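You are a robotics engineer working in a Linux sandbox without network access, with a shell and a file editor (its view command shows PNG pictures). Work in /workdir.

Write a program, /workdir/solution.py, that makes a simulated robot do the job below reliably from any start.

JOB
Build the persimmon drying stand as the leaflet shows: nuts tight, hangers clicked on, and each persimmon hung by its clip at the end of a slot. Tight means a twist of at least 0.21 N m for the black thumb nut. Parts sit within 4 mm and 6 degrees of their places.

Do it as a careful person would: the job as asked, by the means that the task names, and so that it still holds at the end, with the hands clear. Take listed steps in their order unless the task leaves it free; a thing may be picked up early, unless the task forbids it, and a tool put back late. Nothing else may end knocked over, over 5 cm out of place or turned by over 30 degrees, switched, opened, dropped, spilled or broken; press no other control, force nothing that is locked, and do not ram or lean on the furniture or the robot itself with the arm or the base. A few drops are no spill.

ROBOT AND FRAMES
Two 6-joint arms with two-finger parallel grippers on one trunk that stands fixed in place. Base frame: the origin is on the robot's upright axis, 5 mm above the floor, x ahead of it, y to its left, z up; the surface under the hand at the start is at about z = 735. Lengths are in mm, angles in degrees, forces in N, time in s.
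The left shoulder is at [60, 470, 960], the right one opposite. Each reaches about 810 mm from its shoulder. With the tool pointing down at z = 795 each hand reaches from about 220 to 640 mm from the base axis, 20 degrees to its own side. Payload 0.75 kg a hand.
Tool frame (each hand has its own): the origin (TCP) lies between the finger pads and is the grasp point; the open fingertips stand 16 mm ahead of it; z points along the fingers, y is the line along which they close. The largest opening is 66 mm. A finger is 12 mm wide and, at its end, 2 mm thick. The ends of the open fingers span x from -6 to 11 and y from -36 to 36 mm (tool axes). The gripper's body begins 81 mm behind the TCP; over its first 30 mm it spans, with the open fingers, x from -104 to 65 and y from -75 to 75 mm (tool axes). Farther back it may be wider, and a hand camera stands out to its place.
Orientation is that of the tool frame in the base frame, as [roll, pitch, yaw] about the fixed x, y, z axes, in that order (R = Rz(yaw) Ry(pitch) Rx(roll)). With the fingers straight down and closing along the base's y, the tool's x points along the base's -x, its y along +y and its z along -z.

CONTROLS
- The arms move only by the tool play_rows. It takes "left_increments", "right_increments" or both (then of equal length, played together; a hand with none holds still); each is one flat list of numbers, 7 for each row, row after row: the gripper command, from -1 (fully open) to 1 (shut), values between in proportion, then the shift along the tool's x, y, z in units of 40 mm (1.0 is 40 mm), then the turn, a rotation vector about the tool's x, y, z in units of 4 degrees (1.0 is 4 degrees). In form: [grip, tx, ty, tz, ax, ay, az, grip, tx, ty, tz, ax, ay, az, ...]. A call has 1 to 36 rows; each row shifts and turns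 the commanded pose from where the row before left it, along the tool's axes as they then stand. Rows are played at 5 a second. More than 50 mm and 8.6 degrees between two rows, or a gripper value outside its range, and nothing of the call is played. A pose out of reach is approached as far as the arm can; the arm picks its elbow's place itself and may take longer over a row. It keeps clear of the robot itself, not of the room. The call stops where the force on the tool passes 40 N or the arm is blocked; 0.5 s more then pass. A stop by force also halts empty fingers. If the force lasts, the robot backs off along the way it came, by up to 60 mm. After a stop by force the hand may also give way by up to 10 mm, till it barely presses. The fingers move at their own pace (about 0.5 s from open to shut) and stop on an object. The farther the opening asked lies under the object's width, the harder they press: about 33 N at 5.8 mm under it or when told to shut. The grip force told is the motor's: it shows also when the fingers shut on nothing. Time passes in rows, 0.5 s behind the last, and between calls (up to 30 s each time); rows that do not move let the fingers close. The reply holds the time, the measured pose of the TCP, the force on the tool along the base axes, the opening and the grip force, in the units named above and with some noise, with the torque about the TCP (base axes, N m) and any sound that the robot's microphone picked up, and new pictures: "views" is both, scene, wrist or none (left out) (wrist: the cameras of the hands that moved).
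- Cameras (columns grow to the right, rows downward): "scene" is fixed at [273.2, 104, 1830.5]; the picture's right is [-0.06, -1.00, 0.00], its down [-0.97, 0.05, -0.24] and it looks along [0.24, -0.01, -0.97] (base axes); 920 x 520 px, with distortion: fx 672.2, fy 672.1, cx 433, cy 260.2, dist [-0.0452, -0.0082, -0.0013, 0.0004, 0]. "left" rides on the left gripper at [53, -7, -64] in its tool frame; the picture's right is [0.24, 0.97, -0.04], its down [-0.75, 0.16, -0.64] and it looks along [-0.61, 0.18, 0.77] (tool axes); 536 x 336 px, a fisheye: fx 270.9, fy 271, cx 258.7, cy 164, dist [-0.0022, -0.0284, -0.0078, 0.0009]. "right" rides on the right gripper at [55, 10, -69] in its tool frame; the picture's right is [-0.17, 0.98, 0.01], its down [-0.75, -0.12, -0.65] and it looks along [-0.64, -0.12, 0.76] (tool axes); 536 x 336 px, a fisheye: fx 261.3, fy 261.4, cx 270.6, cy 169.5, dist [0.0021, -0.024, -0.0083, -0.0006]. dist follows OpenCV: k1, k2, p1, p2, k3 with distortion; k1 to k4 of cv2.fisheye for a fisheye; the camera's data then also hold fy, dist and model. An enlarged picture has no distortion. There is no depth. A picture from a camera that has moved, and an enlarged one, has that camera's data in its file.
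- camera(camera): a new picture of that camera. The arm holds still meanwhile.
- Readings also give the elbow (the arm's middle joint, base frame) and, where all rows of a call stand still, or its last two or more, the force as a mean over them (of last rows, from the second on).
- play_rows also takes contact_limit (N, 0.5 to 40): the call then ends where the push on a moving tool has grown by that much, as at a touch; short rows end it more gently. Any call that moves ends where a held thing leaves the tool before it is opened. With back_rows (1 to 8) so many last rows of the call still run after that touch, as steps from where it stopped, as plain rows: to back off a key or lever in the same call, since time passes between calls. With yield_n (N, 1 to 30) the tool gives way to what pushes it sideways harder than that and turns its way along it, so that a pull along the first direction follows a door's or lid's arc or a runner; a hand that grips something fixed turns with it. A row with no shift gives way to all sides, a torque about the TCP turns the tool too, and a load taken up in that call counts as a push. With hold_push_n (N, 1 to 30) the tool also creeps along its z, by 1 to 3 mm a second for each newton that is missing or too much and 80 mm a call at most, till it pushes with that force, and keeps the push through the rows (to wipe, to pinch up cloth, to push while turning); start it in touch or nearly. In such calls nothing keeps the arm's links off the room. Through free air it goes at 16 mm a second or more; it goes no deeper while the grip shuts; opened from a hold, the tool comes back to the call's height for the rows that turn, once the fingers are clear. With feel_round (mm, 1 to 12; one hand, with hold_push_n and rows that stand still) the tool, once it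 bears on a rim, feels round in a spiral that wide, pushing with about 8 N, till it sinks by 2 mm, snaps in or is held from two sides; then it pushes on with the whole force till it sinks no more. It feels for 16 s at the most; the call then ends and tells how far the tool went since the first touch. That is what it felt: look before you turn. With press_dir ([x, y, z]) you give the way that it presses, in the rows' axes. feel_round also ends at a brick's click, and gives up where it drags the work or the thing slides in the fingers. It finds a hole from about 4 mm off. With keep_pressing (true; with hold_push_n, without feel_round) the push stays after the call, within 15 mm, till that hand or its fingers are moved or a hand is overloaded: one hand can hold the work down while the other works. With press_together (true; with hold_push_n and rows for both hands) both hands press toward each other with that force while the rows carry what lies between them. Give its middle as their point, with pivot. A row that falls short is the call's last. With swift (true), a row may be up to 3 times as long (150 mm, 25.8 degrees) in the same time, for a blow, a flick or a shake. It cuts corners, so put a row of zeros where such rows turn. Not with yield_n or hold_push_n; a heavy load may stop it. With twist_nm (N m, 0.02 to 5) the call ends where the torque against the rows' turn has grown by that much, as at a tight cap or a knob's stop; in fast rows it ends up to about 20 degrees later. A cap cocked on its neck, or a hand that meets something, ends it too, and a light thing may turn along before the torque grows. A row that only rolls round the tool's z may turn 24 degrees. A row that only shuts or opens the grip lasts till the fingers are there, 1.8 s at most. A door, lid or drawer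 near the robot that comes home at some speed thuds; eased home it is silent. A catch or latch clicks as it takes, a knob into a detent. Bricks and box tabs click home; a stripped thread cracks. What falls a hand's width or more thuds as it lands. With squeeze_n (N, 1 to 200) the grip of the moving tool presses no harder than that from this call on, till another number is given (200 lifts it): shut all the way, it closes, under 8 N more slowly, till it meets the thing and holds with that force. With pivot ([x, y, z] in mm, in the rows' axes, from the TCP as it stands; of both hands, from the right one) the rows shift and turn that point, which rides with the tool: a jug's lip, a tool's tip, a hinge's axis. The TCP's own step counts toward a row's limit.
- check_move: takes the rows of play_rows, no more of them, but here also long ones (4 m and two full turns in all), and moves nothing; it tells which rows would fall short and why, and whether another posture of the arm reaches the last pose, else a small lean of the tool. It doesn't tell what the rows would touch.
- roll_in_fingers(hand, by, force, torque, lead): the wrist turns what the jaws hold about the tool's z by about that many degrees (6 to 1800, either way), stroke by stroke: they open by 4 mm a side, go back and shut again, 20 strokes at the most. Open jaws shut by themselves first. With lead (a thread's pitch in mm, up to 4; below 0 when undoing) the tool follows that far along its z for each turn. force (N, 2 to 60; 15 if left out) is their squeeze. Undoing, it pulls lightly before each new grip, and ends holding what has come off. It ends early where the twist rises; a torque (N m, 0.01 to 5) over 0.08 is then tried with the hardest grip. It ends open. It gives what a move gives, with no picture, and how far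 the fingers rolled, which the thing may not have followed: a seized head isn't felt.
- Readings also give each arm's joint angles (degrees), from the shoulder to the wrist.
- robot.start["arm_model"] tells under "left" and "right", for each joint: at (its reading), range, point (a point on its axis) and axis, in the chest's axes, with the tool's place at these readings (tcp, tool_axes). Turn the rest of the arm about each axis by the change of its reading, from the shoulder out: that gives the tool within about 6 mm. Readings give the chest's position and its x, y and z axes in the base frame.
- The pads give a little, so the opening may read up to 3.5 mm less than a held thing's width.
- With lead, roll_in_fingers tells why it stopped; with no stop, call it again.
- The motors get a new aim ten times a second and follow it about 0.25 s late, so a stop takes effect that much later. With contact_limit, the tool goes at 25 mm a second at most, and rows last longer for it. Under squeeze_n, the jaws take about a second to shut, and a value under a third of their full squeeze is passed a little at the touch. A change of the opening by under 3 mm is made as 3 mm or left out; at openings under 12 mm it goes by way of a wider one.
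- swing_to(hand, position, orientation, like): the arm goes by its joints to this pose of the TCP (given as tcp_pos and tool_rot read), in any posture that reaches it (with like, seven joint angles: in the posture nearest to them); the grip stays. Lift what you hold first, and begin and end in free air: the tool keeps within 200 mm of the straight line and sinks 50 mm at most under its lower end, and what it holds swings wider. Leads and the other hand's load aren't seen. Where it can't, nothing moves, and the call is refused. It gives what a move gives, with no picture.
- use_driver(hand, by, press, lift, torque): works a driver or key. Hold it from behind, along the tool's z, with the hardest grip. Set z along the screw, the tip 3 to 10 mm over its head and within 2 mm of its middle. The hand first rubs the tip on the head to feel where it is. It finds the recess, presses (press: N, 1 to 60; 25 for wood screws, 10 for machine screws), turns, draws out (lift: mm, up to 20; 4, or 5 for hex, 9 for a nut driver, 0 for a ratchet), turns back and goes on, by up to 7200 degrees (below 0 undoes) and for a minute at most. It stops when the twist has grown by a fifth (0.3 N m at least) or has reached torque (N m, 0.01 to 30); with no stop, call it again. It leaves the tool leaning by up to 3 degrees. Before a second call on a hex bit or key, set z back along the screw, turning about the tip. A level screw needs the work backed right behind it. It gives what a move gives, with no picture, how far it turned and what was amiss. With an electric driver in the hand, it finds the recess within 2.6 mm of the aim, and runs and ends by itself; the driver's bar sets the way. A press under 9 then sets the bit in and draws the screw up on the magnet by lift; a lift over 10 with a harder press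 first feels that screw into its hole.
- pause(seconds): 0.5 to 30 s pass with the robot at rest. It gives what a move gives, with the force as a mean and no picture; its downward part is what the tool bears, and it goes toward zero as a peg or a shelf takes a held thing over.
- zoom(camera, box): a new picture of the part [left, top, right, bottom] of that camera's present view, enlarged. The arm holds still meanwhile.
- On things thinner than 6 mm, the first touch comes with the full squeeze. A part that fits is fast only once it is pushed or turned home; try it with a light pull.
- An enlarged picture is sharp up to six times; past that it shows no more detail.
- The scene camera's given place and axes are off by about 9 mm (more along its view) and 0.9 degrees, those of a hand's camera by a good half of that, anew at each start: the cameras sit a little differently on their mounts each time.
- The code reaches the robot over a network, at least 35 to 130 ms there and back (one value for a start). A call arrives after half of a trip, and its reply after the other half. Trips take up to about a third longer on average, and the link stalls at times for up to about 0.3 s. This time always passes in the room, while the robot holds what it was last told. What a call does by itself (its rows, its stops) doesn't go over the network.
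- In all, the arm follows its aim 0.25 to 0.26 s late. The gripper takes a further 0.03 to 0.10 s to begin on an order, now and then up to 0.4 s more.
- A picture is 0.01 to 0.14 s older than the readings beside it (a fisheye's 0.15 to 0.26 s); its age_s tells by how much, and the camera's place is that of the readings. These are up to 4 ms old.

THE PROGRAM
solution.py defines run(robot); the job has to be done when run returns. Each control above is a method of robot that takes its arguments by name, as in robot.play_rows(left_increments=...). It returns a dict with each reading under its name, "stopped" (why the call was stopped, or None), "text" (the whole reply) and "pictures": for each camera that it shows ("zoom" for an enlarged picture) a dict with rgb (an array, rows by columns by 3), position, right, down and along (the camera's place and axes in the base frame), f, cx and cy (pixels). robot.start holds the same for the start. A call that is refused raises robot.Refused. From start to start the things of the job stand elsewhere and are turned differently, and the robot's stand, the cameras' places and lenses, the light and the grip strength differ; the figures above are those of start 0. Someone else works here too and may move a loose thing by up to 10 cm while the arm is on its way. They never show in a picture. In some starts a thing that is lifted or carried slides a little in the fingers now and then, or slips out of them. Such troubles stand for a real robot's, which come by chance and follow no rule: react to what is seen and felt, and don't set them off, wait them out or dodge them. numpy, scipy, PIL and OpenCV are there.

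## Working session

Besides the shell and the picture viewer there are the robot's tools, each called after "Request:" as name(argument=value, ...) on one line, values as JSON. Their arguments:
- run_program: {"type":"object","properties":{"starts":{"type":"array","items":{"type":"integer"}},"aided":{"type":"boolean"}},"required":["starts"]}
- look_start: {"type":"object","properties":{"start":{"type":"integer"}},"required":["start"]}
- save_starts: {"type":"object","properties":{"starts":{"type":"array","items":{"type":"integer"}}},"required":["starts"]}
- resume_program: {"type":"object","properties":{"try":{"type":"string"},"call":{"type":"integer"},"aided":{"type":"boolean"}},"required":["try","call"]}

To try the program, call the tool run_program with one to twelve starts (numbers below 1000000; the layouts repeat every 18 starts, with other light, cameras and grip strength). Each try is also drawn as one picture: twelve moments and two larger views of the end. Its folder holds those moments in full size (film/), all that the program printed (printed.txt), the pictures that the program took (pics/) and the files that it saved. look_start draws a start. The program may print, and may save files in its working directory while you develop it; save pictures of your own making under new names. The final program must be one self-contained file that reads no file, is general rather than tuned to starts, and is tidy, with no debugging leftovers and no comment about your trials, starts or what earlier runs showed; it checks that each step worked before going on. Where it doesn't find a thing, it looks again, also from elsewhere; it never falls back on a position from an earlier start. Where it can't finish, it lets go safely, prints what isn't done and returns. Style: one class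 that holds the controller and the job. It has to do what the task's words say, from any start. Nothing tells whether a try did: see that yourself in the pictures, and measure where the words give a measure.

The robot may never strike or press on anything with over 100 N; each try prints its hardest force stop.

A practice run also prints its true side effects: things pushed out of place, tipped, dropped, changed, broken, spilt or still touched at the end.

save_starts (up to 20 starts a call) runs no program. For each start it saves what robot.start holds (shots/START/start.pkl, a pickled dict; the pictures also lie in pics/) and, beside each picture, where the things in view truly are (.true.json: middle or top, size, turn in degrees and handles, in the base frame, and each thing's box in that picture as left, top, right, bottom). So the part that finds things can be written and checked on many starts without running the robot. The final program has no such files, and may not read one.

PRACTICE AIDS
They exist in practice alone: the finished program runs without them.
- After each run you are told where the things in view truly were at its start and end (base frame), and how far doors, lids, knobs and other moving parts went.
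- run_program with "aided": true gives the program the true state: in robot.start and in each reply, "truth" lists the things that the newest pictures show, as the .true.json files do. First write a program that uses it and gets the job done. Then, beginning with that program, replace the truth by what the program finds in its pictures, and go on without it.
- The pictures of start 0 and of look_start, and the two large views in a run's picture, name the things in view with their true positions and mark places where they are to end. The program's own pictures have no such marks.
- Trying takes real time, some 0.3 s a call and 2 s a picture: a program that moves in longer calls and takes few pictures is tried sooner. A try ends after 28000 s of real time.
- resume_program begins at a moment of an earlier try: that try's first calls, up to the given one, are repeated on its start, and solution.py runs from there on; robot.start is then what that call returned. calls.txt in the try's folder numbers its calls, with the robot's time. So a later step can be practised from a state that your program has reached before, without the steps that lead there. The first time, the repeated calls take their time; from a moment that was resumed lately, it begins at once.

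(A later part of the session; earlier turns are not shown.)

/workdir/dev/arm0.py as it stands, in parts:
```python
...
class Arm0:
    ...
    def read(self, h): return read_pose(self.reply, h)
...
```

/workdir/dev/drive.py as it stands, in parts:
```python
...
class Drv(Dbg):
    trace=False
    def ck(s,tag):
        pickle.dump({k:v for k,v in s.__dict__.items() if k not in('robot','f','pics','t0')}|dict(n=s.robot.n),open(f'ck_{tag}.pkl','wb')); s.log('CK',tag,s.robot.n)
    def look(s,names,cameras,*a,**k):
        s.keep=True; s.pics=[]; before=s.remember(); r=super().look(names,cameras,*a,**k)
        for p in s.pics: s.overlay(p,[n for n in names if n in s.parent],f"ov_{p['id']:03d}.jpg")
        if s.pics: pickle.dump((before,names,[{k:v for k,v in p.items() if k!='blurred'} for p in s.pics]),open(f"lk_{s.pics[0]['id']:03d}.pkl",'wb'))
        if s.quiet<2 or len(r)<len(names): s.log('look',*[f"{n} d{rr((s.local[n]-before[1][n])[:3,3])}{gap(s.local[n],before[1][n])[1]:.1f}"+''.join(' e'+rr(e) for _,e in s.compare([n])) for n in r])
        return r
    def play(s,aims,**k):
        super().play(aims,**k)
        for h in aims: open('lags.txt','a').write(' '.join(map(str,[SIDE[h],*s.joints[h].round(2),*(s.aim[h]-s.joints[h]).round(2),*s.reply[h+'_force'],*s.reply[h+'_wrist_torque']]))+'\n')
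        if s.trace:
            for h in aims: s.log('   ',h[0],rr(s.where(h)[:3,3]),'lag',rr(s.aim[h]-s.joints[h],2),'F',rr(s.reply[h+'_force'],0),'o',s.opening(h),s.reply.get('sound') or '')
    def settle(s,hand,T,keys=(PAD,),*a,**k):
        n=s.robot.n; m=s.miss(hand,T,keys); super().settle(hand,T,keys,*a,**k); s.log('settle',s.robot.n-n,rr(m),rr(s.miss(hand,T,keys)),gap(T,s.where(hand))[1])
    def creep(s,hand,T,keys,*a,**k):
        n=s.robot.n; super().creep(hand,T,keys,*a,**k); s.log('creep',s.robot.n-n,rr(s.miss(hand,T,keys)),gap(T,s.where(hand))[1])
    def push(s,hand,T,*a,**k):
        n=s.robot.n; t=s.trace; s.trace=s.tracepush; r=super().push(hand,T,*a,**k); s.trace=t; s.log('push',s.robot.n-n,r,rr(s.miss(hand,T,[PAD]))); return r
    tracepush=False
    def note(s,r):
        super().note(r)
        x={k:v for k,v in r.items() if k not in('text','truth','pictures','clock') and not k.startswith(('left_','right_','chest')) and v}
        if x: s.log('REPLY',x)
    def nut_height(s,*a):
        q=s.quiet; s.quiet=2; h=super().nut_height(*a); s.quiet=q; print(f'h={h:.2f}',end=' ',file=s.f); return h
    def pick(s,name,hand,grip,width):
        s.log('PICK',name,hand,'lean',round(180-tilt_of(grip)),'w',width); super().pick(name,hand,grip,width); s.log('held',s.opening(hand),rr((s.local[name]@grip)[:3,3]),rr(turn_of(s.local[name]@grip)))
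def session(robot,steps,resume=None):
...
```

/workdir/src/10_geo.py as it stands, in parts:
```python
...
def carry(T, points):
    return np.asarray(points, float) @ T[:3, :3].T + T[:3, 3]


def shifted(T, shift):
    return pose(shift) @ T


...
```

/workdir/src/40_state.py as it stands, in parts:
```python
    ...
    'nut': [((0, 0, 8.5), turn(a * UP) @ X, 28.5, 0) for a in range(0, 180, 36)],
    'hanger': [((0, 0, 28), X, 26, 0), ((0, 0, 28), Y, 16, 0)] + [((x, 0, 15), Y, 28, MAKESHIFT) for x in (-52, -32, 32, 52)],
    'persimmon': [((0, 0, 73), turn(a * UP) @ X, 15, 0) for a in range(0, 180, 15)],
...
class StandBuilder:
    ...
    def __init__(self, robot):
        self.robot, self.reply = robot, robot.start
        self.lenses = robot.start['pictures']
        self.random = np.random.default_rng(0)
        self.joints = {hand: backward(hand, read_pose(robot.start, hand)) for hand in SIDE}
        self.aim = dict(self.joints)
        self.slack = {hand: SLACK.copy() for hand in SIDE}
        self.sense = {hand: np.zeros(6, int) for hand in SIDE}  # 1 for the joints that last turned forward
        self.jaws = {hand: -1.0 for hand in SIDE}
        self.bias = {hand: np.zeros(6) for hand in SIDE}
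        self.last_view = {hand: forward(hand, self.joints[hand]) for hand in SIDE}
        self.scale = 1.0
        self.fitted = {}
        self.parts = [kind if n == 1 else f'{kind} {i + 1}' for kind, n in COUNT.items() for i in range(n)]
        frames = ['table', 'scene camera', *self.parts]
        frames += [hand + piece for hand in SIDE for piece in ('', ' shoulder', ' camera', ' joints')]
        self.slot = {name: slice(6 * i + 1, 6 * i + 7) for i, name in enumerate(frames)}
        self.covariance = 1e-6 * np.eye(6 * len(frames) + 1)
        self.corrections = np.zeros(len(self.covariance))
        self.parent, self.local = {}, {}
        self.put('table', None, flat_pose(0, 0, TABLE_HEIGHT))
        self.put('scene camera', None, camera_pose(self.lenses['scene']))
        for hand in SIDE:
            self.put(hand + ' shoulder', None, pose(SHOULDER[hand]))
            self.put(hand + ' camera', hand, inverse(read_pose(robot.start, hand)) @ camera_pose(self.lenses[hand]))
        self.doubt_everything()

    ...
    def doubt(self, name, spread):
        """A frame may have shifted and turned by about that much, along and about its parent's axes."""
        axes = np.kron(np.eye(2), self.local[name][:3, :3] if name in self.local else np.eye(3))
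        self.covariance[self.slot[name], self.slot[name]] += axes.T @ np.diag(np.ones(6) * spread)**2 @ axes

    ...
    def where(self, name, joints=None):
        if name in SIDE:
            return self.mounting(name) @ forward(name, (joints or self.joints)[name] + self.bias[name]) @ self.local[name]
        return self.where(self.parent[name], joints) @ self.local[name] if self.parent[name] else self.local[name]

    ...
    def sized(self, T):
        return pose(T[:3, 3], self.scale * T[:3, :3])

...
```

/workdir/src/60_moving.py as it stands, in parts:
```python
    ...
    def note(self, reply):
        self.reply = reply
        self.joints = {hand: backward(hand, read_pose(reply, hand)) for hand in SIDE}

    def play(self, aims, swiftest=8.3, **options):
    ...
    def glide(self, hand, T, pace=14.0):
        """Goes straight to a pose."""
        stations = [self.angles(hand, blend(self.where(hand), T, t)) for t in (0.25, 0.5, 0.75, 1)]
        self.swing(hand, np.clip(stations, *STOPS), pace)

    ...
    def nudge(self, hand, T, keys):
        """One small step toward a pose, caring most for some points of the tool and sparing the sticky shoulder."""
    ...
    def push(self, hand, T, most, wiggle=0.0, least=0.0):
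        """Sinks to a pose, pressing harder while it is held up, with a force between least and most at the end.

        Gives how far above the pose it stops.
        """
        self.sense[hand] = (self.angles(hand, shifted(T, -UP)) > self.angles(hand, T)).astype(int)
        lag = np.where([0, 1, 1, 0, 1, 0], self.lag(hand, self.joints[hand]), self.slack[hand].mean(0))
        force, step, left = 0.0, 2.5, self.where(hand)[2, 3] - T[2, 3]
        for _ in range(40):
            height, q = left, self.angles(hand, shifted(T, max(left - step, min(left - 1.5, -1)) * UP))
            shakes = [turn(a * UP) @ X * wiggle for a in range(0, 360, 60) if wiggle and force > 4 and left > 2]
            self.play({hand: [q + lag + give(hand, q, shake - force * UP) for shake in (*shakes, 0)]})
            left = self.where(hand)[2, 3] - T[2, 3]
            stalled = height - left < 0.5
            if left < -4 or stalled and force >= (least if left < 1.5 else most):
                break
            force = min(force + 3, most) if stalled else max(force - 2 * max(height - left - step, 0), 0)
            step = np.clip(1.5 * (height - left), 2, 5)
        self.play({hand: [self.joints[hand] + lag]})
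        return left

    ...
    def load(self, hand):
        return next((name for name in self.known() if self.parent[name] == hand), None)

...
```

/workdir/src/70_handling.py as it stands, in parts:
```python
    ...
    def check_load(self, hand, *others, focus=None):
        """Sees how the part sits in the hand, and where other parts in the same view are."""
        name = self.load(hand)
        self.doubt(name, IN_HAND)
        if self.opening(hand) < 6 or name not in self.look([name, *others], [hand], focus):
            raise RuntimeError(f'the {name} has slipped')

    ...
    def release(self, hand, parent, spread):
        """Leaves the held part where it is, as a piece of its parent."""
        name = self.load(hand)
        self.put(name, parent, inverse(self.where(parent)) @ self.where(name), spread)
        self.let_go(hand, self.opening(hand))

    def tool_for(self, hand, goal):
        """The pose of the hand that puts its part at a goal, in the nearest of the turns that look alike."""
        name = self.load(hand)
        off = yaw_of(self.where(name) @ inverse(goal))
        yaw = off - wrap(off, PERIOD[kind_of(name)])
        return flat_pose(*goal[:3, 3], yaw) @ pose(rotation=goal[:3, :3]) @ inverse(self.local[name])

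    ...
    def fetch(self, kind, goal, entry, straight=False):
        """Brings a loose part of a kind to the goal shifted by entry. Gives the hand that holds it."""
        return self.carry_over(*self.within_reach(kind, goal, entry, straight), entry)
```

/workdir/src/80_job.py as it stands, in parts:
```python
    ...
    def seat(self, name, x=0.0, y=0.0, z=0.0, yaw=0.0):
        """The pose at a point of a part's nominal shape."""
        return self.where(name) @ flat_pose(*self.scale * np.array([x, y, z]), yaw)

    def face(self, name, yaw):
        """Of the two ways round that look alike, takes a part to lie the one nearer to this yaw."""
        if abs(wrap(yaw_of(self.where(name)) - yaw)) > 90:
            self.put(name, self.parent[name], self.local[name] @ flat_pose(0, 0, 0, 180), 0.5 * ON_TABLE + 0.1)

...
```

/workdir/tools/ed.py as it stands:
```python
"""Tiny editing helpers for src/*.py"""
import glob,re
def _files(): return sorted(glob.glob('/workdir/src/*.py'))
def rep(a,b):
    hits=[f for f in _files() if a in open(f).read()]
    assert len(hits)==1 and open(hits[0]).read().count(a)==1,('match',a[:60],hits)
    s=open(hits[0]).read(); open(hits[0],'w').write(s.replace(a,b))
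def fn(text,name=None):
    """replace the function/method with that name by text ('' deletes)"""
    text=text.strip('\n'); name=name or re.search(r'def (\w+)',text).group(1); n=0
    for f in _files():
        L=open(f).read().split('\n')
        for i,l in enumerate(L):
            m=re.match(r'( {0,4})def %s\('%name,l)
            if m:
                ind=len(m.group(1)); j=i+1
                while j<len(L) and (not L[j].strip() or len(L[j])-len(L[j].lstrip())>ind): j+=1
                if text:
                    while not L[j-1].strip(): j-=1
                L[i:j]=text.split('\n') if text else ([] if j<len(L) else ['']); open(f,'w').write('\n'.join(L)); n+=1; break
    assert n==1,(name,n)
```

```bash
cd /workdir; cut -c1-230 runs/029_start0/log.txt
```

```text
[   0   574] PICK nut 2 right lean 0 w 29.95
[   2   578] REPLY {"left joints allow a turn about the tool's z of": [170.0, -170.0]}
[   3   580] REPLY {"right joints allow a turn about the tool's z of": [270.0, -70.0]}
[   7   588] REPLY {"right joints allow a turn about the tool's z of": [80.0, -270.0]}
nut 2@79r:0.78 [   8   588] look nut 2 d[0.1 -0.4 0.1]0.0 e[2.5 -2.3 0.2 -0.8 0.0]
[   9   590] REPLY {"right joints allow a turn about the tool's z of": [80.0, -270.0]}
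[   9   591] REPLY {"right joints allow a turn about the tool's z of": [80.0, -270.0]}
[  10   592] REPLY {"right joints allow a turn about the tool's z of": [80.0, -270.0]}
[  10   593] REPLY {"right joints allow a turn about the tool's z of": [80.0, -270.0]}
[  10   593] settle 3 [-1.9 -0.4 -6.3] [-0.0 0.0 -0.7] 0.39
[  11   594] REPLY {"right joints allow a turn about the tool's z of": [80.0, -270.0]}
[  13   597] REPLY {"right joints allow a turn about the tool's z of": [80.0, -270.0]}
nut 2@80r:0.80 [  14   597] look nut 2 d[-0.5 -0.2 -0.2]0.8 e[2.5 -2.5 0.5 -2.1 -0.4]
[  14   597] held 28.4 [-0.6 -0.1 0.6] [-0.3 0.5 -0.7]
[  22   606] REPLY {"right joints allow a turn about the tool's z of": [190.0, -150.0]}
[  25   609] REPLY {"right joints allow a turn about the tool's z of": [210.0, -140.0]}
[  27   611] REPLY {"right joints allow a turn about the tool's z of": [320.0, -30.0]}
[  29   614] REPLY {"left joints allow a turn about the tool's z of": [170.0, -170.0]}
[  33   618] REPLY {"left joints allow a turn about the tool's z of": [240.0, -100.0]}
nut 2@81r:0.72 post 2@81r:0.00 beam@81r:0.88 [  33   618] look nut 2 d[0.0 0.0 -0.2]0.7 e[2.2 -1.0 0.4 -1.2 0.7] beam d[-0.0 -0.0 -0.0]0.0 e[3.5 -1.5 0.3 -0.2 0.1]
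[  35   620] REPLY {"right joints allow a turn about the tool's z of": [310.0, -30.0]}
nut 2@82r,83l:0.87 post 2@82r,83l:0.76 beam@82r,83l:0.89 [  37   620] look nut 2 d[-0.2 -0.0 0.2]0.5 e[2.4 -1.3 0.0 -1.4 0.2] post 2 d[0.0 0.0 0.1]0.0 e[2.7 -1.4 1.6 -0.9 0.0] beam d[-0.1 0.0 -0.1]0.1 e[3.3 -1.1 0.3 -0.2 0.2]
[  37   621] REPLY {"right joints allow a turn about the tool's z of": [310.0, -30.0]}
[  38   622] REPLY {"right joints allow a turn about the tool's z of": [310.0, -30.0]}
[  39   623] REPLY {"right joints allow a turn about the tool's z of": [310.0, -30.0]}
[  40   624] REPLY {"right joints allow a turn about the tool's z of": [310.0, -30.0]}
[  40   624] creep 4 [-0.1 0.5 1.3] 0.48
[  41   624] REPLY {"right joints allow a turn about the tool's z of": [310.0, -30.0]}
[  42   625] REPLY {"right joints allow a turn about the tool's z of": [310.0, -30.0]}
[  43   626] REPLY {"right joints allow a turn about the tool's z of": [310.0, -30.0]}
[  45   627] REPLY {"right joints allow a turn about the tool's z of": [310.0, -30.0]}
[  45   627] push 4 2.01 [-1.3 -0.3 -1.9]
[  46   628] REPLY {"right joints allow a turn about the tool's z of": [310.0, -30.0]}
h=9.08 [  59   636] REPLY {"right joints allow a turn about the tool's z of": [30.0, -310.0]}
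[  61   637] REPLY {"right joints allow a turn about the tool's z of": [10.0, -330.0]}
h=8.00 [  63   637] CK nut-1 358
[  64   639] REPLY {"right joints allow a turn about the tool's z of": [10.0, -330.0]}
[  66   643] REPLY {"right joints allow a turn about the tool's z of": [300.0, -40.0]}
[  67   643] REPLY {"right joints allow a turn about the tool's z of": [300.0, -40.0]}
h=8.01 [  69   645] REPLY {"right joints allow a turn about the tool's z of": [300.0, -40.0]}
[  69   646] REPLY {"right joints allow a turn about the tool's z of": [300.0, -40.0]}
[  70   646] REPLY {"right joints allow a turn about the tool's z of": [300.0, -40.0]}
[  70   646] settle 3 [-0.2 1.9 4.5 -0.0 1.9 4.4] [-0.1 -0.3 -0.3 -0.1 -0.3 -0.5] 0.5
[  71   648] REPLY {"right joints allow a turn about the tool's z of": [300.0, -40.0]}
[  78   652] REPLY {"right joints allow a turn about the tool's z of": [10.0, -330.0]}
[  79   654] REPLY {"right joints allow a turn about the tool's z of": [10.0, -330.0]}
[  81   657] REPLY {"right joints allow a turn about the tool's z of": [330.0, -10.0]}
[  81   658] REPLY {"right joints allow a turn about the tool's z of": [330.0, -10.0]}
h=7.02 [  83   660] REPLY {"right joints allow a turn about the tool's z of": [330.0, -10.0]}
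[  84   660] REPLY {"right joints allow a turn about the tool's z of": [340.0, -10.0]}
[  84   660] settle 2 [-1.7 -0.9 -1.7 -1.1 -0.4 -1.5] [0.3 -0.2 0.6 0.2 -0.3 0.5] 0.72
[  85   662] REPLY {"right joints allow a turn about the tool's z of": [340.0, -10.0]}
[  92   667] REPLY {"right joints allow a turn about the tool's z of": [10.0, -330.0]}
[  94   668] REPLY {"right joints allow a turn about the tool's z of": [10.0, -330.0]}
[  96   672] REPLY {"right joints allow a turn about the tool's z of": [330.0, -10.0]}
[  96   673] REPLY {"right joints allow a turn about the tool's z of": [330.0, -10.0]}
h=5.88 [  98   674] REPLY {"right joints allow a turn about the tool's z of": [330.0, -10.0]}
[  99   675] REPLY {"right joints allow a turn about the tool's z of": [330.0, -10.0]}
[  99   675] settle 2 [0.6 -1.6 -1.6 -1.0 -2.7 -1.7] [-0.4 0.0 -0.0 -0.4 0.1 0.1] 0.73
[ 100   676] REPLY {"right joints allow a turn about the tool's z of": [330.0, -10.0]}
[ 107   681] REPLY {"right joints allow a turn about the tool's z of": [10.0, -330.0]}
[ 108   683] REPLY {"right joints allow a turn about the tool's z of": [10.0, -330.0]}
[ 110   686] REPLY {"right joints allow a turn about the tool's z of": [330.0, -10.0]}
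[ 111   687] REPLY {"right joints allow a turn about the tool's z of": [330.0, -10.0]}
h=4.72 [ 113   689] REPLY {"right joints allow a turn about the tool's z of": [330.0, -10.0]}
[ 113   690] REPLY {"right joints allow a turn about the tool's z of": [330.0, -10.0]}
[ 113   690] settle 2 [-1.7 -0.7 -2.6 -1.9 -0.9 -2.4] [-0.1 -0.5 -0.5 -0.1 -0.5 -0.7] 0.74
[ 115   691] REPLY {"right joints allow a turn about the tool's z of": [330.0, -10.0]}
[ 122   696] REPLY {"right joints allow a turn about the tool's z of": [10.0, -330.0]}
[ 123   698] REPLY {"right joints allow a turn about the tool's z of": [10.0, -330.0]}
[ 125   701] REPLY {"right joints allow a turn about the tool's z of": [330.0, -10.0]}
[ 126   702] REPLY {"right joints allow a turn about the tool's z of": [330.0, -10.0]}
h=3.59 [ 128   703] REPLY {"right joints allow a turn about the tool's z of": [340.0, -10.0]}
[ 128   704] REPLY {"right joints allow a turn about the tool's z of": [340.0, -10.0]}
[ 129   705] REPLY {"right joints allow a turn about the tool's z of": [340.0, -10.0]}
[ 129   706] REPLY {"right joints allow a turn about the tool's z of": [340.0, -10.0]}
[ 129   706] REPLY {"right joints allow a turn about the tool's z of": [340.0, -10.0]}
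[ 129   706] settle 5 [-0.4 -2.1 -2.4 0.6 -1.4 -2.5] [-0.1 -0.3 0.1 -0.1 -0.3 0.0] 0.59
[ 131   708] REPLY {"right joints allow a turn about the tool's z of": [340.0, -10.0]}
[ 138   713] REPLY {"right joints allow a turn about the tool's z of": [10.0, -330.0]}
[ 139   714] REPLY {"right joints allow a turn about the tool's z of": [10.0, -330.0]}
[ 141   718] REPLY {"right joints allow a turn about the tool's z of": [330.0, -10.0]}
[ 141   719] REPLY {"right joints allow a turn about the tool's z of": [330.0, -10.0]}
h=2.38 [ 143   720] REPLY {"right joints allow a turn about the tool's z of": [340.0, 0.0]}
[ 143   720] settle 1 [-0.1 -1.0 0.0 1.7 0.5 -0.3] [-0.5 0.3 0.1 0.1 0.8 -0.1] 1.56
[ 145   722] REPLY {"right joints allow a turn about the tool's z of": [340.0, 0.0]}
[ 150   726] REPLY {"right joints allow a turn about the tool's z of": [100.0, -250.0]}
[ 152   726] REPLY {"right joints allow a turn about the tool's z of": [80.0, -260.0]}
[ 153   727] REPLY {"right joints allow a turn about the tool's z of": [70.0, -270.0]}
[ 154   728] REPLY {"right joints allow a turn about the tool's z of": [60.0, -280.0]}
[ 156   729] REPLY {"right joints allow a turn about the tool's z of": [50.0, -290.0]}
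[ 157   730] REPLY {"right joints allow a turn about the tool's z of": [40.0, -310.0]}
[ 158   731] REPLY {"right joints allow a turn about the tool's z of": [20.0, -320.0]}
[ 159   732] REPLY {"right joints allow a turn about the tool's z of": [10.0, -330.0]}
[ 160   733] REPLY {"right joints allow a turn about the tool's z of": [10.0, -330.0]}
[ 162   736] REPLY {"right joints allow a turn about the tool's z of": [300.0, -40.0]}
[ 162   737] REPLY {"right joints allow a turn about the tool's z of": [300.0, -40.0]}
h=1.23 [ 164   738] REPLY {"right joints allow a turn about the tool's z of": [310.0, -40.0]}
[ 165   739] REPLY {"right joints allow a turn about the tool's z of": [310.0, -40.0]}
[ 165   740] REPLY {"right joints allow a turn about the tool's z of": [310.0, -40.0]}
[ 165   740] settle 3 [-1.4 0.9 -0.9 1.7 1.2 -1.2] [-0.6 -0.2 0.4 -0.6 -0.2 0.3] 0.19
[ 167   741] REPLY {"right joints allow a turn about the tool's z of": [310.0, -40.0]}
[ 168   742] REPLY {"right joints allow a turn about the tool's z of": [310.0, -40.0]}
[ 170   743] REPLY {"right joints allow a turn about the tool's z of": [300.0, -50.0]}
[ 171   744] REPLY {"right joints allow a turn about the tool's z of": [280.0, -60.0]}
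[ 172   745] REPLY {"right joints allow a turn about the tool's z of": [270.0, -70.0]}
[ 174   746] REPLY {"right joints allow a turn about the tool's z of": [260.0, -80.0]}
[ 175   746] REPLY {"right joints allow a turn about the tool's z of": [250.0, -90.0]}
[ 177   747] REPLY {"right joints allow a turn about the tool's z of": [240.0, -110.0]}
[ 178   748] REPLY {"right joints allow a turn about the tool's z of": [220.0, -120.0]}
[ 179   749] REPLY {"right joints allow a turn about the tool's z of": [210.0, -130.0]}
[ 180   750] REPLY {"right joints allow a turn about the tool's z of": [200.0, -140.0]}
[ 182   751] REPLY {"right joints allow a turn about the tool's z of": [190.0, -150.0]}
[ 183   751] REPLY {"right joints allow a turn about the tool's z of": [180.0, -160.0]}
[ 184   752] REPLY {"right joints allow a turn about the tool's z of": [170.0, -180.0]}
[ 186   753] REPLY {"right joints allow a turn about the tool's z of": [150.0, -190.0]}
[ 187   754] REPLY {"right joints allow a turn about the tool's z of": [140.0, -200.0]}
[ 188   755] REPLY {"right joints allow a turn about the tool's z of": [130.0, -210.0]}
[ 189   755] REPLY {"right joints allow a turn about the tool's z of": [120.0, -220.0]}
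[ 191   756] REPLY {"right joints allow a turn about the tool's z of": [110.0, -230.0]}
[ 192   757] REPLY {"right joints allow a turn about the tool's z of": [100.0, -250.0]}
[ 193   758] REPLY {"right joints allow a turn about the tool's z of": [80.0, -260.0]}
[ 195   759] REPLY {"right joints allow a turn about the tool's z of": [70.0, -270.0]}
[ 196   760] REPLY {"right joints allow a turn about the tool's z of": [60.0, -280.0]}
[ 197   760] REPLY {"right joints allow a turn about the tool's z of": [50.0, -290.0]}
[ 198   761] REPLY {"right joints allow a turn about the tool's z of": [40.0, -300.0]}
[ 199   762] REPLY {"right joints allow a turn about the tool's z of": [30.0, -310.0]}
[ 200   763] REPLY {"right joints allow a turn about the tool's z of": [20.0, -330.0]}
[ 201   764] REPLY {"right joints allow a turn about the tool's z of": [10.0, -340.0]}
[ 202   765] REPLY {"right joints allow a turn about the tool's z of": [10.0, -340.0]}
[ 204   769] REPLY {"right joints allow a turn about the tool's z of": [330.0, -10.0]}
[ 204   770] REPLY {"right joints allow a turn about the tool's z of": [330.0, -10.0]}
h=0.14 [ 206   770] settle 0 [0.2 -0.2 0.3 0.4 -0.1 0.4] [0.2 -0.2 0.3 0.4 -0.1 0.4] 0.68
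[ 208   772] REPLY {"right joints allow a turn about the tool's z of": [330.0, -10.0]}
[ 209   772] REPLY {"right joints allow a turn about the tool's z of": [330.0, -10.0]}
[ 210   773] REPLY {"right joints allow a turn about the tool's z of": [320.0, -20.0]}
[ 211   774] REPLY {"right joints allow a turn about the tool's z of": [310.0, -40.0]}
[ 212   775] REPLY {"right joints allow a turn about the tool's z of": [300.0, -50.0]}
[ 214   776] REPLY {"right joints allow a turn about the tool's z of": [290.0, -50.0]}
[ 215   776] REPLY {"right joints allow a turn about the tool's z of": [290.0, -50.0]}
[ 216   777] REPLY {"right joints allow a turn about the tool's z of": [290.0, -50.0]}
[ 217   778] REPLY {"right joints allow a turn about the tool's z of": [290.0, -50.0]}
[ 218   779] REPLY {"right joints allow a turn about the tool's z of": [290.0, -50.0]}
[ 219   782] REPLY {"right joints allow a turn about the tool's z of": [290.0, -50.0]}
h=0.16 [ 220   782] CK tight-1 476
[ 221   782] PICK nut 1 left lean 0 w 29.95
[ 223   788] REPLY {"right joints allow a turn about the tool's z of": [170.0, -170.0]}
[ 224   790] REPLY {"left joints allow a turn about the tool's z of": [240.0, -100.0]}
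[ 228   796] REPLY {"left joints allow a turn about the tool's z of": [290.0, -50.0]}
nut 1@106l:0.74 [ 229   796] look nut 1 d[0.2 0.3 0.1]0.4 e[4.7 -2.1 0.6 -0.2 0.5]
[ 230   799] REPLY {"left joints allow a turn about the tool's z of": [290.0, -50.0]}
[ 230   800] REPLY {"left joints allow a turn about the tool's z of": [290.0, -50.0]}
[ 231   801] REPLY {"left joints allow a turn about the tool's z of": [290.0, -50.0]}
[ 231   802] REPLY {"left joints allow a turn about the tool's z of": [290.0, -50.0]}
[ 231   802] settle 3 [0.4 -0.6 -4.1] [0.2 -0.3 0.8] 0.1
[ 232   803] REPLY {"left joints allow a turn about the tool's z of": [290.0, -50.0]}
[ 234   806] REPLY {"left joints allow a turn about the tool's z of": [290.0, -50.0]}
nut 1@107l:0.86 [ 235   806] look nut 1 d[0.0 0.1 -0.1]0.2 e[5.1 -2.3 0.9 -0.4 0.0]
[ 235   806] held 30.5 [0.4 0.1 -0.8] [-0.0 -0.2 0.1]
[ 242   815] REPLY {"left joints allow a turn about the tool's z of": [190.0, -150.0]}
[ 246   821] REPLY {"left joints allow a turn about the tool's z of": [110.0, -240.0]}
[ 249   824] REPLY {"left joints allow a turn about the tool's z of": [320.0, -20.0]}
[ 250   826] REPLY {"right joints allow a turn about the tool's z of": [170.0, -170.0]}
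[ 253   830] REPLY {"right joints allow a turn about the tool's z of": [100.0, -250.0]}
nut 1@108l:0.82 post 1@108l:0.73 beam@108l:0.79 [ 254   830] look nut 1 d[0.1 0.0 -0.1]0.2 e[4.3 -1.7 -0.0 -0.5 0.4] post 1 d[-0.0 0.0 -0.0]0.1 e[3.6 -0.4 0.7 0.1 0.2] beam d[-0.1 0.1 -0.0]0.1 e[4.3 -0.2 0.5 0.3 0.3]
[ 256   832] REPLY {"left joints allow a turn about the tool's z of": [320.0, -20.0]}
nut 1@109l,110r:0.85 post 1@109l,110r:0.83 beam@109l,110r:0.75 [ 257   832] look nut 1 d[-0.2 0.0 0.3]0.2 e[4.4 -1.0 -0.1 -0.4 -0.4] post 1 d[-0.0 -0.0 0.2]0.0 e[4.2 -0.8 1.1 -0.2 0.1] beam d[0.1 0.2 -0.2]0.2 e[3.9 -0.4 0.3 0.1 0.
[ 258   834] REPLY {"left joints allow a turn about the tool's z of": [330.0, -20.0]}
[ 259   835] REPLY {"left joints allow a turn about the tool's z of": [330.0, -20.0]}
[ 260   836] REPLY {"left joints allow a turn about the tool's z of": [320.0, -20.0]}
[ 260   836] creep 3 [-0.2 -0.0 0.0] 0.46
[ 261   836] REPLY {"left joints allow a turn about the tool's z of": [320.0, -20.0]}
< truncated lines 173-324 >
... F [0 2 3] o 26.2 
[ 506  1046] REPLY {"right joints allow a turn about the tool's z of": [30.0, -310.0]}
[ 506  1046]     r [356.8 -74.2 917.2] lag [0.08 0.11 -0.08 -0.02 -0.28 0.15] F [1 1 7] o 26.2 
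[ 508  1047] REPLY {"right joints allow a turn about the tool's z of": [30.0, -310.0]}
[ 508  1047]     r [357.2 -74.0 916.9] lag [0.08 0.40 0.09 -0.04 0.03 0.05] F [4 3 15] o 26.2 
[ 509  1048] REPLY {"right joints allow a turn about the tool's z of": [30.0, -310.0]}
[ 509  1048]     r [356.9 -74.0 916.8] lag [0.09 0.85 0.10 -0.22 0.34 0.05] F [2 1 14] o 26.2 
[ 511  1049] REPLY {"right joints allow a turn about the tool's z of": [30.0, -310.0], 'heard': 'snap'}
[ 511  1049]     r [356.4 -74.3 916.0] lag [0.11 1.20 0.14 -0.38 0.50 0.15] F [2 4 13] o 26.2 
[ 512  1050] REPLY {"right joints allow a turn about the tool's z of": [30.0, -310.0]}
[ 512  1050]     r [356.4 -74.3 916.0] lag [0.11 1.23 0.18 -0.37 0.43 0.13] F [2 3 13] o 26.2 
[ 514  1050] REPLY {"right joints allow a turn about the tool's z of": [30.0, -310.0]}
[ 514  1050]     r [356.5 -74.3 916.0] lag [0.12 1.54 0.44 -0.42 0.47 0.14] F [2 2 18] o 26.2 
[ 515  1051] REPLY {"right joints allow a turn about the tool's z of": [30.0, -310.0]}
[ 515  1051]     r [356.5 -74.3 916.0] lag [0.11 1.94 0.53 -0.46 0.73 0.13] F [1 2 20] o 26.2 
[ 517  1052] REPLY {"right joints allow a turn about the tool's z of": [30.0, -310.0]}
[ 517  1052]     r [356.6 -74.4 916.0] lag [0.16 2.22 0.82 -0.61 0.69 0.23] F [2 5 22] o 26.2 
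[ 518  1053] REPLY {"right joints allow a turn about the tool's z of": [30.0, -310.0]}
[ 518  1053]     r [356.6 -74.5 915.9] lag [0.19 2.59 0.94 -0.74 0.89 0.32] F [6 6 30] o 26.2 
[ 520  1054] REPLY {"right joints allow a turn about the tool's z of": [30.0, -310.0]}
[ 520  1054]     r [356.6 -74.5 915.9] lag [0.17 2.88 1.27 -0.70 0.81 0.24] F [2 3 27] o 26.2 
[ 521  1054] REPLY {"right joints allow a turn about the tool's z of": [30.0, -310.0]}
[ 521  1054]     r [356.7 -74.8 915.3] lag [0.23 3.23 1.32 -0.85 1.08 0.38] F [7 8 33] o 26.2 
[ 523  1055] REPLY {"right joints allow a turn about the tool's z of": [30.0, -310.0]}
[ 523  1055]     r [356.6 -75.0 914.4] lag [0.22 3.26 1.22 -0.84 1.18 0.28] F [4 6 30] o 26.2 
[ 524  1056] REPLY {"right joints allow a turn about the tool's z of": [30.0, -310.0]}
[ 524  1056]     r [356.3 -75.0 914.4] lag [0.19 3.35 1.24 -0.82 1.06 0.22] F [0 1 29] o 26.2 
[ 525  1057] REPLY {"right joints allow a turn about the tool's z of": [30.0, -310.0]}
[ 525  1057]     r [356.4 -74.5 914.2] lag [0.05 -0.03 -0.33 -0.06 0.08 0.11] F [3 3 12] o 26.2 
[ 525  1057] push 19 -1.57 [-0.1 -0.4 1.7]
[ 526  1058] REPLY {"right joints allow a turn about the tool's z of": [30.0, -310.0]}
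[ 528  1061] REPLY {"right joints allow a turn about the tool's z of": [30.0, -310.0]}
hanger 1@138l,139r:0.73 beam@138l,139r:0.68 [ 529  1061] look hanger 1 d[-0.0 0.2 1.9]0.9 e[3.4 -0.9 0.1 -0.2 0.0] beam d[0.0 -0.0 0.0]0.0 e[4.0 -1.9 0.4 -0.2 0.3]
[ 529  1061] CK hanger-1 673
[ 529  1061] PICK hanger 2 right lean 15 w 27.33
[ 531  1065] REPLY {"left joints allow a turn about the tool's z of": [170.0, -170.0]}
[ 532  1067] REPLY {"right joints allow a turn about the tool's z of": [30.0, -310.0]}
[ 535  1074] REPLY {"right joints allow a turn about the tool's z of": [170.0, -170.0]}
hanger 2@140r:0.85 [ 536  1074] look hanger 2 d[0.2 0.1 -0.0]0.1 e[1.3 -2.6 -0.0 -0.4 0.1]
[ 537  1076] REPLY {"right joints allow a turn about the tool's z of": [170.0, -170.0]}
[ 538  1077] REPLY {"right joints allow a turn about the tool's z of": [170.0, -170.0]}
[ 538  1078] REPLY {"right joints allow a turn about the tool's z of": [170.0, -170.0]}
[ 538  1078] settle 2 [-0.1 0.7 -5.2] [0.2 -0.6 0.0] 0.22
[ 539  1080] REPLY {"right joints allow a turn about the tool's z of": [170.0, -170.0]}
[ 541  1082] REPLY {"right joints allow a turn about the tool's z of": [170.0, -170.0]}
hanger 2@141r:0.84 [ 542  1082] look hanger 2 d[0.3 -0.1 -0.3]0.1 e[2.0 -2.4 0.5 -0.6 0.2]
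[ 542  1082] held 26.2 [-0.8 -0.0 -0.9] [-0.1 -0.0 -0.1]
[ 548  1091] REPLY {"right joints allow a turn about the tool's z of": [200.0, -140.0]}
[ 550  1092] REPLY {"left joints allow a turn about the tool's z of": [170.0, -170.0]}
[ 553  1096] REPLY {"left joints allow a turn about the tool's z of": [270.0, -80.0]}
hanger 2@142r:0.84 beam@142r:0.82 [ 554  1096] look hanger 2 d[-0.0 0.0 -0.0]0.1 e[3.6 -1.0 0.9 0.0 0.3] beam d[-0.0 0.0 -0.0]0.0 e[4.0 -0.6 0.4 -0.1 0.3]
[ 555  1099] REPLY {"right joints allow a turn about the tool's z of": [200.0, -140.0]}
hanger 2@143r,144l:0.75 beam@143r,144l:0.71 [ 557  1099] look hanger 2 d[-0.2 -0.0 0.4]0.3 e[4.1 -0.3 -0.1 -0.0 0.6] beam d[-0.0 -0.0 -0.0]0.0 e[4.2 -1.0 0.4 -0.1 0.3]
hanger 2@145r,146l:0.79 beam@145r,146l:0.77 [ 558  1099] look hanger 2 d[0.1 -0.0 -0.1]0.1 e[4.3 -0.3 -0.1 -0.0 0.6] beam d[-0.0 -0.0 -0.0]0.0 e[4.4 -1.0 0.4 -0.1 0.3]
[ 559  1101] REPLY {"right joints allow a turn about the tool's z of": [200.0, -140.0]}
[ 560  1102] REPLY {"right joints allow a turn about the tool's z of": [200.0, -140.0]}
[ 560  1102] REPLY {"right joints allow a turn about the tool's z of": [200.0, -140.0]}
[ 560  1102] creep 3 [-0.1 0.7 0.1 -0.1 0.7 -0.1] 0.33
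[ 561  1103] REPLY {"right joints allow a turn about the tool's z of": [200.0, -140.0]}
[ 561  1103]     r [358.2 6.7 933.3] lag [0.07 -0.26 -0.46 0.09 -0.01 0.09] F [2 3 3] o 26.2 
[ 562  1104] REPLY {"right joints allow a turn about the tool's z of": [200.0, -140.0]}
[ 562  1104]     r [358.4 6.6 928.3] lag [0.06 0.03 -0.61 0.16 0.12 0.11] F [1 1 4] o 26.2 
[ 563  1105] REPLY {"right joints allow a turn about the tool's z of": [200.0, -140.0]}
[ 563  1105]     r [358.5 6.7 923.5] lag [0.06 -0.01 -0.51 0.17 0.06 0.07] F [0 1 2] o 26.2 
[ 565  1106] REPLY {"right joints allow a turn about the tool's z of": [200.0, -140.0]}
[ 565  1106]     r [358.3 6.7 919.2] lag [0.06 0.11 -0.64 0.12 0.16 0.07] F [1 1 4] o 26.2 
[ 567  1106] REPLY {"right joints allow a turn about the tool's z of": [200.0, -140.0]}
[ 567  1106]     r [358.4 7.2 918.4] lag [0.05 0.16 -0.35 0.08 -0.09 0.03] F [1 3 8] o 26.2 
[ 569  1107] REPLY {"right joints allow a turn about the tool's z of": [200.0, -140.0]}
[ 569  1107]     r [358.4 7.4 918.4] lag [0.06 0.15 -0.49 0.01 0.14 0.09] F [3 2 7] o 26.2 
[ 570  1108] REPLY {"right joints allow a turn about the tool's z of": [200.0, -140.0]}
[ 570  1108]     r [358.5 7.3 918.2] lag [0.05 0.62 -0.48 0.03 0.49 -0.03] F [4 6 14] o 26.2 
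[ 572  1109] REPLY {"right joints allow a turn about the tool's z of": [200.0, -140.0]}
[ 572  1109]     r [358.5 7.2 918.2] lag [0.06 1.02 -0.23 -0.02 0.53 -0.02] F [3 4 14] o 26.2 
[ 573  1110] REPLY {"right joints allow a turn about the tool's z of": [200.0, -140.0]}
[ 573  1110]     r [358.5 7.2 918.2] lag [0.10 1.41 -0.05 -0.20 0.67 -0.02] F [-0 -1 14] o 26.2 
[ 575  1110] REPLY {"right joints allow a turn about the tool's z of": [200.0, -140.0], 'heard': 'snap'}
[ 575  1110]     r [358.2 6.8 917.2] lag [0.11 1.74 0.08 -0.29 0.75 0.03] F [4 7 18] o 26.2 
[ 576  1111] REPLY {"right joints allow a turn about the tool's z of": [200.0, -140.0]}
[ 576  1111]     r [358.3 6.8 917.1] lag [0.11 1.85 -0.04 -0.25 0.91 0.01] F [6 7 21] o 26.2 
[ 577  1112] REPLY {"right joints allow a turn about the tool's z of": [200.0, -140.0]}
[ 577  1112]     r [358.4 6.8 917.1] lag [0.15 2.17 0.31 -0.39 0.85 0.09] F [0 -0 20] o 26.2 
[ 579  1113] REPLY {"right joints allow a turn about the tool's z of": [200.0, -140.0]}
[ 579  1113]     r [358.4 6.7 917.1] lag [0.16 2.55 0.53 -0.44 0.93 0.09] F [4 6 23] o 26.2 
[ 580  1114] REPLY {"right joints allow a turn about the tool's z of": [200.0, -140.0]}
[ 580  1114]     r [358.4 6.7 917.1] lag [0.16 2.92 0.78 -0.48 0.99 0.09] F [5 7 26] o 26.2 
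[ 582  1115] REPLY {"right joints allow a turn about the tool's z of": [200.0, -140.0]}
[ 582  1115]     r [358.7 6.6 916.4] lag [0.16 3.27 0.92 -0.44 1.23 0.07] F [10 13 33] o 26.2 
[ 583  1116] REPLY {"right joints allow a turn about the tool's z of": [200.0, -140.0]}
[ 583  1116]     r [358.7 6.6 916.2] lag [0.18 3.35 0.86 -0.50 1.30 0.11] F [9 11 33] o 26.2 
[ 585  1116] REPLY {"right joints allow a turn about the tool's z of": [200.0, -140.0]}
[ 585  1116]     r [358.6 6.2 914.9] lag [0.21 3.73 0.87 -0.61 1.56 0.39] F [10 13 35] o 26.2 
[ 586  1117] REPLY {"right joints allow a turn about the tool's z of": [200.0, -140.0]}
[ 586  1117]     r [358.6 6.2 914.8] lag [0.20 3.79 0.99 -0.57 1.39 0.24] F [4 6 31] o 26.2 
[ 588  1118] REPLY {"right joints allow a turn about the tool's z of": [200.0, -140.0]}
[ 588  1118]     r [358.3 6.7 914.6] lag [0.05 -0.07 -0.48 -0.07 0.09 0.19] F [4 4 13] o 26.2 
[ 588  1118] push 19 -1.91 [-0.3 -0.0 2.1]
[ 591  1120] REPLY {"right joints allow a turn about the tool's z of": [200.0, -140.0]}
[ 593  1122] REPLY {"right joints allow a turn about the tool's z of": [200.0, -140.0]}
hanger 2@147l,148r:0.80 beam@147l,148r:0.75 [ 594  1122] look hanger 2 d[-0.8 0.3 2.3]0.6 e[4.5 -0.7 0.0 -0.2 0.4] beam d[-0.0 -0.0 -0.0]0.0 e[4.5 -0.2 0.4 -0.2 0.3]
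[ 594  1122] CK hanger0 718
[ 594  1122] PICK hanger 3 right lean 30 w 27.33
[ 596  1127] REPLY {"left joints allow a turn about the tool's z of": [170.0, -170.0]}
[ 597  1128] REPLY {"right joints allow a turn about the tool's z of": [200.0, -140.0]}
[ 600  1135] REPLY {"right joints allow a turn about the tool's z of": [110.0, -230.0]}
hanger 3@149r:0.84 [ 601  1135] look hanger 3 d[0.1 0.0 0.1]0.1 e[1.6 -3.7 -0.2 -0.2 0.1]
[ 602  1138] REPLY {"right joints allow a turn about the tool's z of": [110.0, -230.0]}
[ 602  1138] REPLY {"right joints allow a turn about the tool's z of": [110.0, -230.0]}
[ 602  1138] settle 1 [3.6 -0.3 -2.4] [0.3 -0.2 -0.9] 0.43
[ 603  1140] REPLY {"right joints allow a turn about the tool's z of": [110.0, -230.0]}
[ 605  1143] REPLY {"right joints allow a turn about the tool's z of": [110.0, -230.0]}
hanger 3@150r:0.84 [ 606  1143] look hanger 3 d[-0.6 0.0 0.1]0.2 e[1.2 -3.1 -0.0 -0.3 0.4]
[ 606  1143] held 26.2 [0.3 -0.0 0.7] [0.1 0.3 0.2]
[ 613  1151] REPLY {"right joints allow a turn about the tool's z of": [200.0, -140.0]}
[ 614  1152] REPLY {"right joints allow a turn about the tool's z of": [200.0, -140.0]}
[ 615  1154] REPLY {"left joints allow a turn about the tool's z of": [170.0, -170.0]}
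[ 619  1159] REPLY {"left joints allow a turn about the tool's z of": [280.0, -60.0]}
hanger 3@151r:0.79 beam@151r:0.80 [ 620  1159] look hanger 3 d[-0.1 -0.0 -0.0]0.6 e[4.2 -0.2 -0.0 -0.2 0.5] beam d[-0.0 -0.0 0.0]0.0 e[4.2 -0.1 0.4 -0.2 0.3]
[ 622  1161] REPLY {"right joints allow a turn about the tool's z of": [200.0, -140.0]}
hanger 3@152r,153l:0.78 beam@152r,153l:0.83 [ 623  1161] look hanger 3 d[-0.0 0.0 0.3]0.5 e[4.5 0.1 -0.1 -0.1 -0.2] beam d[-0.0 -0.0 0.0]0.0 e[4.5 -0.5 0.4 -0.4 0.3]
hanger 3@154r,155l:0.71 beam@154r,155l:0.78 [ 625  1161] look hanger 3 d[0.1 0.0 -0.1]0.1 e[4.6 0.1 -0.1 -0.1 -0.2] beam d[-0.0 -0.0 -0.0]0.0 e[4.6 -0.5 0.4 -0.3 0.3]
[ 625  1163] REPLY {"right joints allow a turn about the tool's z of": [200.0, -140.0]}
[ 626  1164] REPLY {"right joints allow a turn about the tool's z of": [210.0, -140.0]}
[ 627  1164] REPLY {"right joints allow a turn about the tool's z of": [210.0, -140.0]}
[ 627  1165] REPLY {"right joints allow a turn about the tool's z of": [210.0, -140.0]}
[ 627  1165] creep 4 [0.1 0.4 -0.1 0.1 0.4 -0.3] 0.53
[ 628  1166] REPLY {"right joints allow a turn about the tool's z of": [210.0, -140.0]}
[ 628  1166]     r [359.9 80.3 935.7] lag [0.11 -0.39 -0.11 0.29 -0.44 -0.17] F [1 2 4] o 26.2 
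[ 629  1167] REPLY {"right joints allow a turn about the tool's z of": [210.0, -140.0]}
[ 629  1167]     r [360.0 80.2 931.4] lag [0.12 -0.22 -0.11 0.33 -0.49 -0.15] F [1 2 3] o 26.2 
[ 630  1168] REPLY {"right joints allow a turn about the tool's z of": [210.0, -140.0]}
[ 630  1168]     r [360.0 80.0 927.3] lag [0.11 -0.16 -0.19 0.34 -0.46 -0.17] F [2 2 4] o 26.2 
[ 631  1168] REPLY {"right joints allow a turn about the tool's z of": [210.0, -140.0]}
[ 631  1168]     r [360.0 80.3 922.7] lag [0.10 -0.23 -0.16 0.35 -0.41 -0.20] F [1 2 3] o 26.2 
[ 632  1169] REPLY {"right joints allow a turn about the tool's z of": [210.0, -140.0]}
[ 632  1169]     r [359.9 80.6 919.4] lag [0.13 -0.15 -0.12 0.14 -0.42 -0.09] F [2 3 4] o 26.2 
[ 634  1170] REPLY {"right joints allow a turn about the tool's z of": [210.0, -140.0]}
[ 634  1170]     r [360.1 81.0 919.4] lag [0.12 -0.14 -0.00 0.15 -0.43 -0.22] F [2 2 6] o 26.2 
[ 636  1171] REPLY {"right joints allow a turn about the tool's z of": [210.0, -140.0]}
[ 636  1171]     r [360.2 81.1 919.2] lag [0.16 0.31 -0.02 -0.15 0.09 0.16] F [0 -2 11] o 26.2 
[ 637  1172] REPLY {"right joints allow a turn about the tool's z of": [210.0, -140.0]}
[ 637  1172]     r [360.3 80.9 919.2] lag [0.21 0.79 0.13 -0.40 0.29 0.23] F [4 2 14] o 26.2 
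[ 639  1172] REPLY {"right joints allow a turn about the tool's z of": [210.0, -140.0]}
[ 639  1172]     r [360.3 80.7 919.1] lag [0.19 1.51 -0.27 -0.58 1.13 0.18] F [1 4 16] o 26.2 
[ 640  1173] REPLY {"right joints allow a turn about the tool's z of": [210.0, -140.0], 'heard': 'snap'}
[ 640  1173]     r [359.8 80.5 918.2] lag [0.19 1.86 -0.02 -0.77 1.16 0.17] F [7 11 20] o 26.2 
[ 642  1174] REPLY {"right joints allow a turn about the tool's z of": [210.0, -140.0]}
[ 642  1174]     r [359.8 80.5 918.2] lag [0.21 1.94 -0.11 -0.86 1.25 0.24] F [2 0 16] o 26.2 
[ 643  1175] REPLY {"right joints allow a turn about the tool's z of": [210.0, -140.0]}
[ 643  1175]     r [359.8 80.3 918.2] lag [0.22 2.38 0.10 -0.96 1.40 0.27] F [6 8 19] o 26.2 
[ 644  1176] REPLY {"right joints allow a turn about the tool's z of": [210.0, -140.0]}
[ 644  1176]     r [359.9 80.3 918.2] lag [0.23 2.78 0.40 -1.06 1.50 0.27] F [9 14 26] o 26.2 
[ 646  1177] REPLY {"right joints allow a turn about the tool's z of": [210.0, -140.0]}
[ 646  1177]     r [360.0 80.3 918.2] lag [0.24 3.17 0.71 -1.15 1.61 0.28] F [4 5 25] o 26.2 
[ 647  1178] REPLY {"right joints allow a turn about the tool's z of": [210.0, -140.0]}
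[ 647  1178]     r [360.0 80.1 917.8] lag [0.23 3.77 0.49 -1.30 2.27 0.30] F [6 10 29] o 26.2 
[ 649  1178] REPLY {"right joints allow a turn about the tool's z of": [210.0, -140.0]}
[ 649  1178]     r [359.7 79.9 918.0] lag [0.25 4.17 0.94 -1.45 2.06 0.22] F [6 12 28] o 26.2 
[ 651  1179] REPLY {"right joints allow a turn about the tool's z of": [210.0, -140.0]}
[ 651  1179]     r [359.1 80.7 917.5] lag [0.03 -0.17 -0.57 -0.16 0.11 0.13] F [2 2 6] o 26.2 
[ 651  1179] push 17 0.18 [-0.1 -0.4 0.2]
[ 652  1181] REPLY {"right joints allow a turn about the tool's z of": [210.0, -140.0]}
[ 653  1183] REPLY {"right joints allow a turn about the tool's z of": [210.0, -140.0]}
hanger 3@156l,157r:0.78 beam@156l,157r:0.77 [ 655  1183] look hanger 3 d[-1.3 -0.1 0.6]0.6 e[4.4 -0.5 -0.1 -0.6 0.2] beam d[-0.0 -0.0 0.0]0.0 e[3.9 0.4 0.4 -0.1 0.4]
[ 655  1183] CK hanger1 762
[ 655  1183] CK end 762
```

```bash
cd /workdir; grep -v 'REPLY' runs/029_start0/log.txt | grep -o 'h=[-0-9.]*\|CK .*\|held .*' | tr '\n' ' '; python3 - <<'EOF'
import sys; sys.path.insert(0,'tools')
from ed import *
fn('''
    def creep(self, hand, T, keys, back=UP, tolerance=0.7):
        """Comes to a pose from one side in small steps, starting over from a little way back till it arrives in line."""
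        for attempt in range(30):
            miss = self.miss(hand, T, keys)
            left = -(miss @ back).mean()
            if left < 0.8 and np.linalg.norm(np.cross(miss, back), axis=1).max() < tolerance * (1 + attempt / 20):
                return
            self.nudge(hand, shifted(T, (5 if left < -0.8 else left - np.clip(left / 2, 0.5, 4)) * back), keys)
''')
rep("[((0, 0, 28), X, 26, 0), ((0, 0, 28), Y, 16, 0)]","[((0, 0, 26.5), X, 26, 0), ((0, 0, 26.5), Y, 16, 0)]")
rep("if left < -4 or stalled and","if left < -6 or self.clicked or stalled and")
rep("        force, step, left = 0.0, 2.5,","        self.clicked = False\n        force, step, left = 0.0, 2.5,")
rep('''        self.reply = reply
''','''        self.reply = reply
        self.clicked |= any(sound in str(reply.get('heard')) for sound in ('snap', 'click'))
''')
rep('''        self.fitted = {}
''','''        self.fitted = {}
        self.clicked = False
''')
s=open('src/80_job.py').read().rstrip('\n')
s+='''

    def hang_persimmon(self, notch, end):
        def goal():
            return self.seat(hanger, end * (SLOT_END + STEM), 0, PLATE_TOP - HEAD_LOW)

        hanger = self.fitted['hanger', notch]
        self.face(hanger, 0)
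        out = end * self.where(hanger)[:3, 0]
        hand = self.fetch('persimmon', goal(), self.scale * (68 * out + 30 * UP))
        name = self.load(hand)
        self.doubt('sole', ON_TABLE)
        self.check_load(hand, hanger)
        self.glide(hand, shifted(self.tool_for(hand, goal()), self.scale * 40 * out + 5 * UP))
        for way in (24, 6, 0):
            self.doubt('sole', 0.5 * ON_TABLE)
            self.check_load(hand, hanger)
            keys = carry(self.sized(self.local[name]), [(HEAD_LOW - 6) * UP])
            self.creep(hand, shifted(self.tool_for(hand, goal()), way * out + min(3 + way, 5) * UP), keys, out, 1.5)
        self.push(hand, self.tool_for(hand, goal()), 0)
        self.release(hand, hanger, 2.0)
        self.look([name, hanger], [hand])
        self.fitted['persimmon', notch, end] = name

'''
open('src/80_job.py','w').write(s)
s=open('dev/drive.py').read()
s=s.replace("('left_','right_','chest')","('left','right','chest')").replace("    trace=False\n","    trace=False; clicked=False\n",1)
open('dev/drive.py','w').write(s)
EOF
cat > solution.py <<'EOF'
import sys; sys.path.insert(0,'/workdir/dev')
from drive import *
def steps(B):
    for e in (1,-1):
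        for k in (-1,0,1):
            B.trace=B.tracepush=(e,k)==(1,-1); B.hang_persimmon(k,e); B.ck(f'fruit{k}{e}')
def run(robot): session(robot,steps,('029_start0','end'))
EOF
python3 -c "import solution"
```

```text
CK nut 2 right lean 0 w 29.95 held 28.4 [-0.6 -0.1 0.6] [-0.3 0.5 -0.7] h=8.00 CK nut-1 358 h=0.14 h=0.16 CK tight-1 476 CK nut 1 left lean 0 w 29.95 held 30.5 [0.4 0.1 -0.8] [-0.0 -0.2 0.1] h=8.05 CK nut1 510 h=0.26 CK tight1 625 CK hanger 1 right lean 15 w 27.33 held 26.2 [0.4 0.3 -0.2] [0.6 0.6 0.2] CK hanger-1 673 CK hanger 2 right lean 15 w 27.33 held 26.2 [-0.8 -0.0 -0.9] [-0.1 -0.0 -0.1] CK hanger0 718 CK hanger 3 right lean 30 w 27.33 held 26.2 [0.3 -0.0 0.7] [0.1 0.3 0.2] CK hanger1 762 CK end 762 
```

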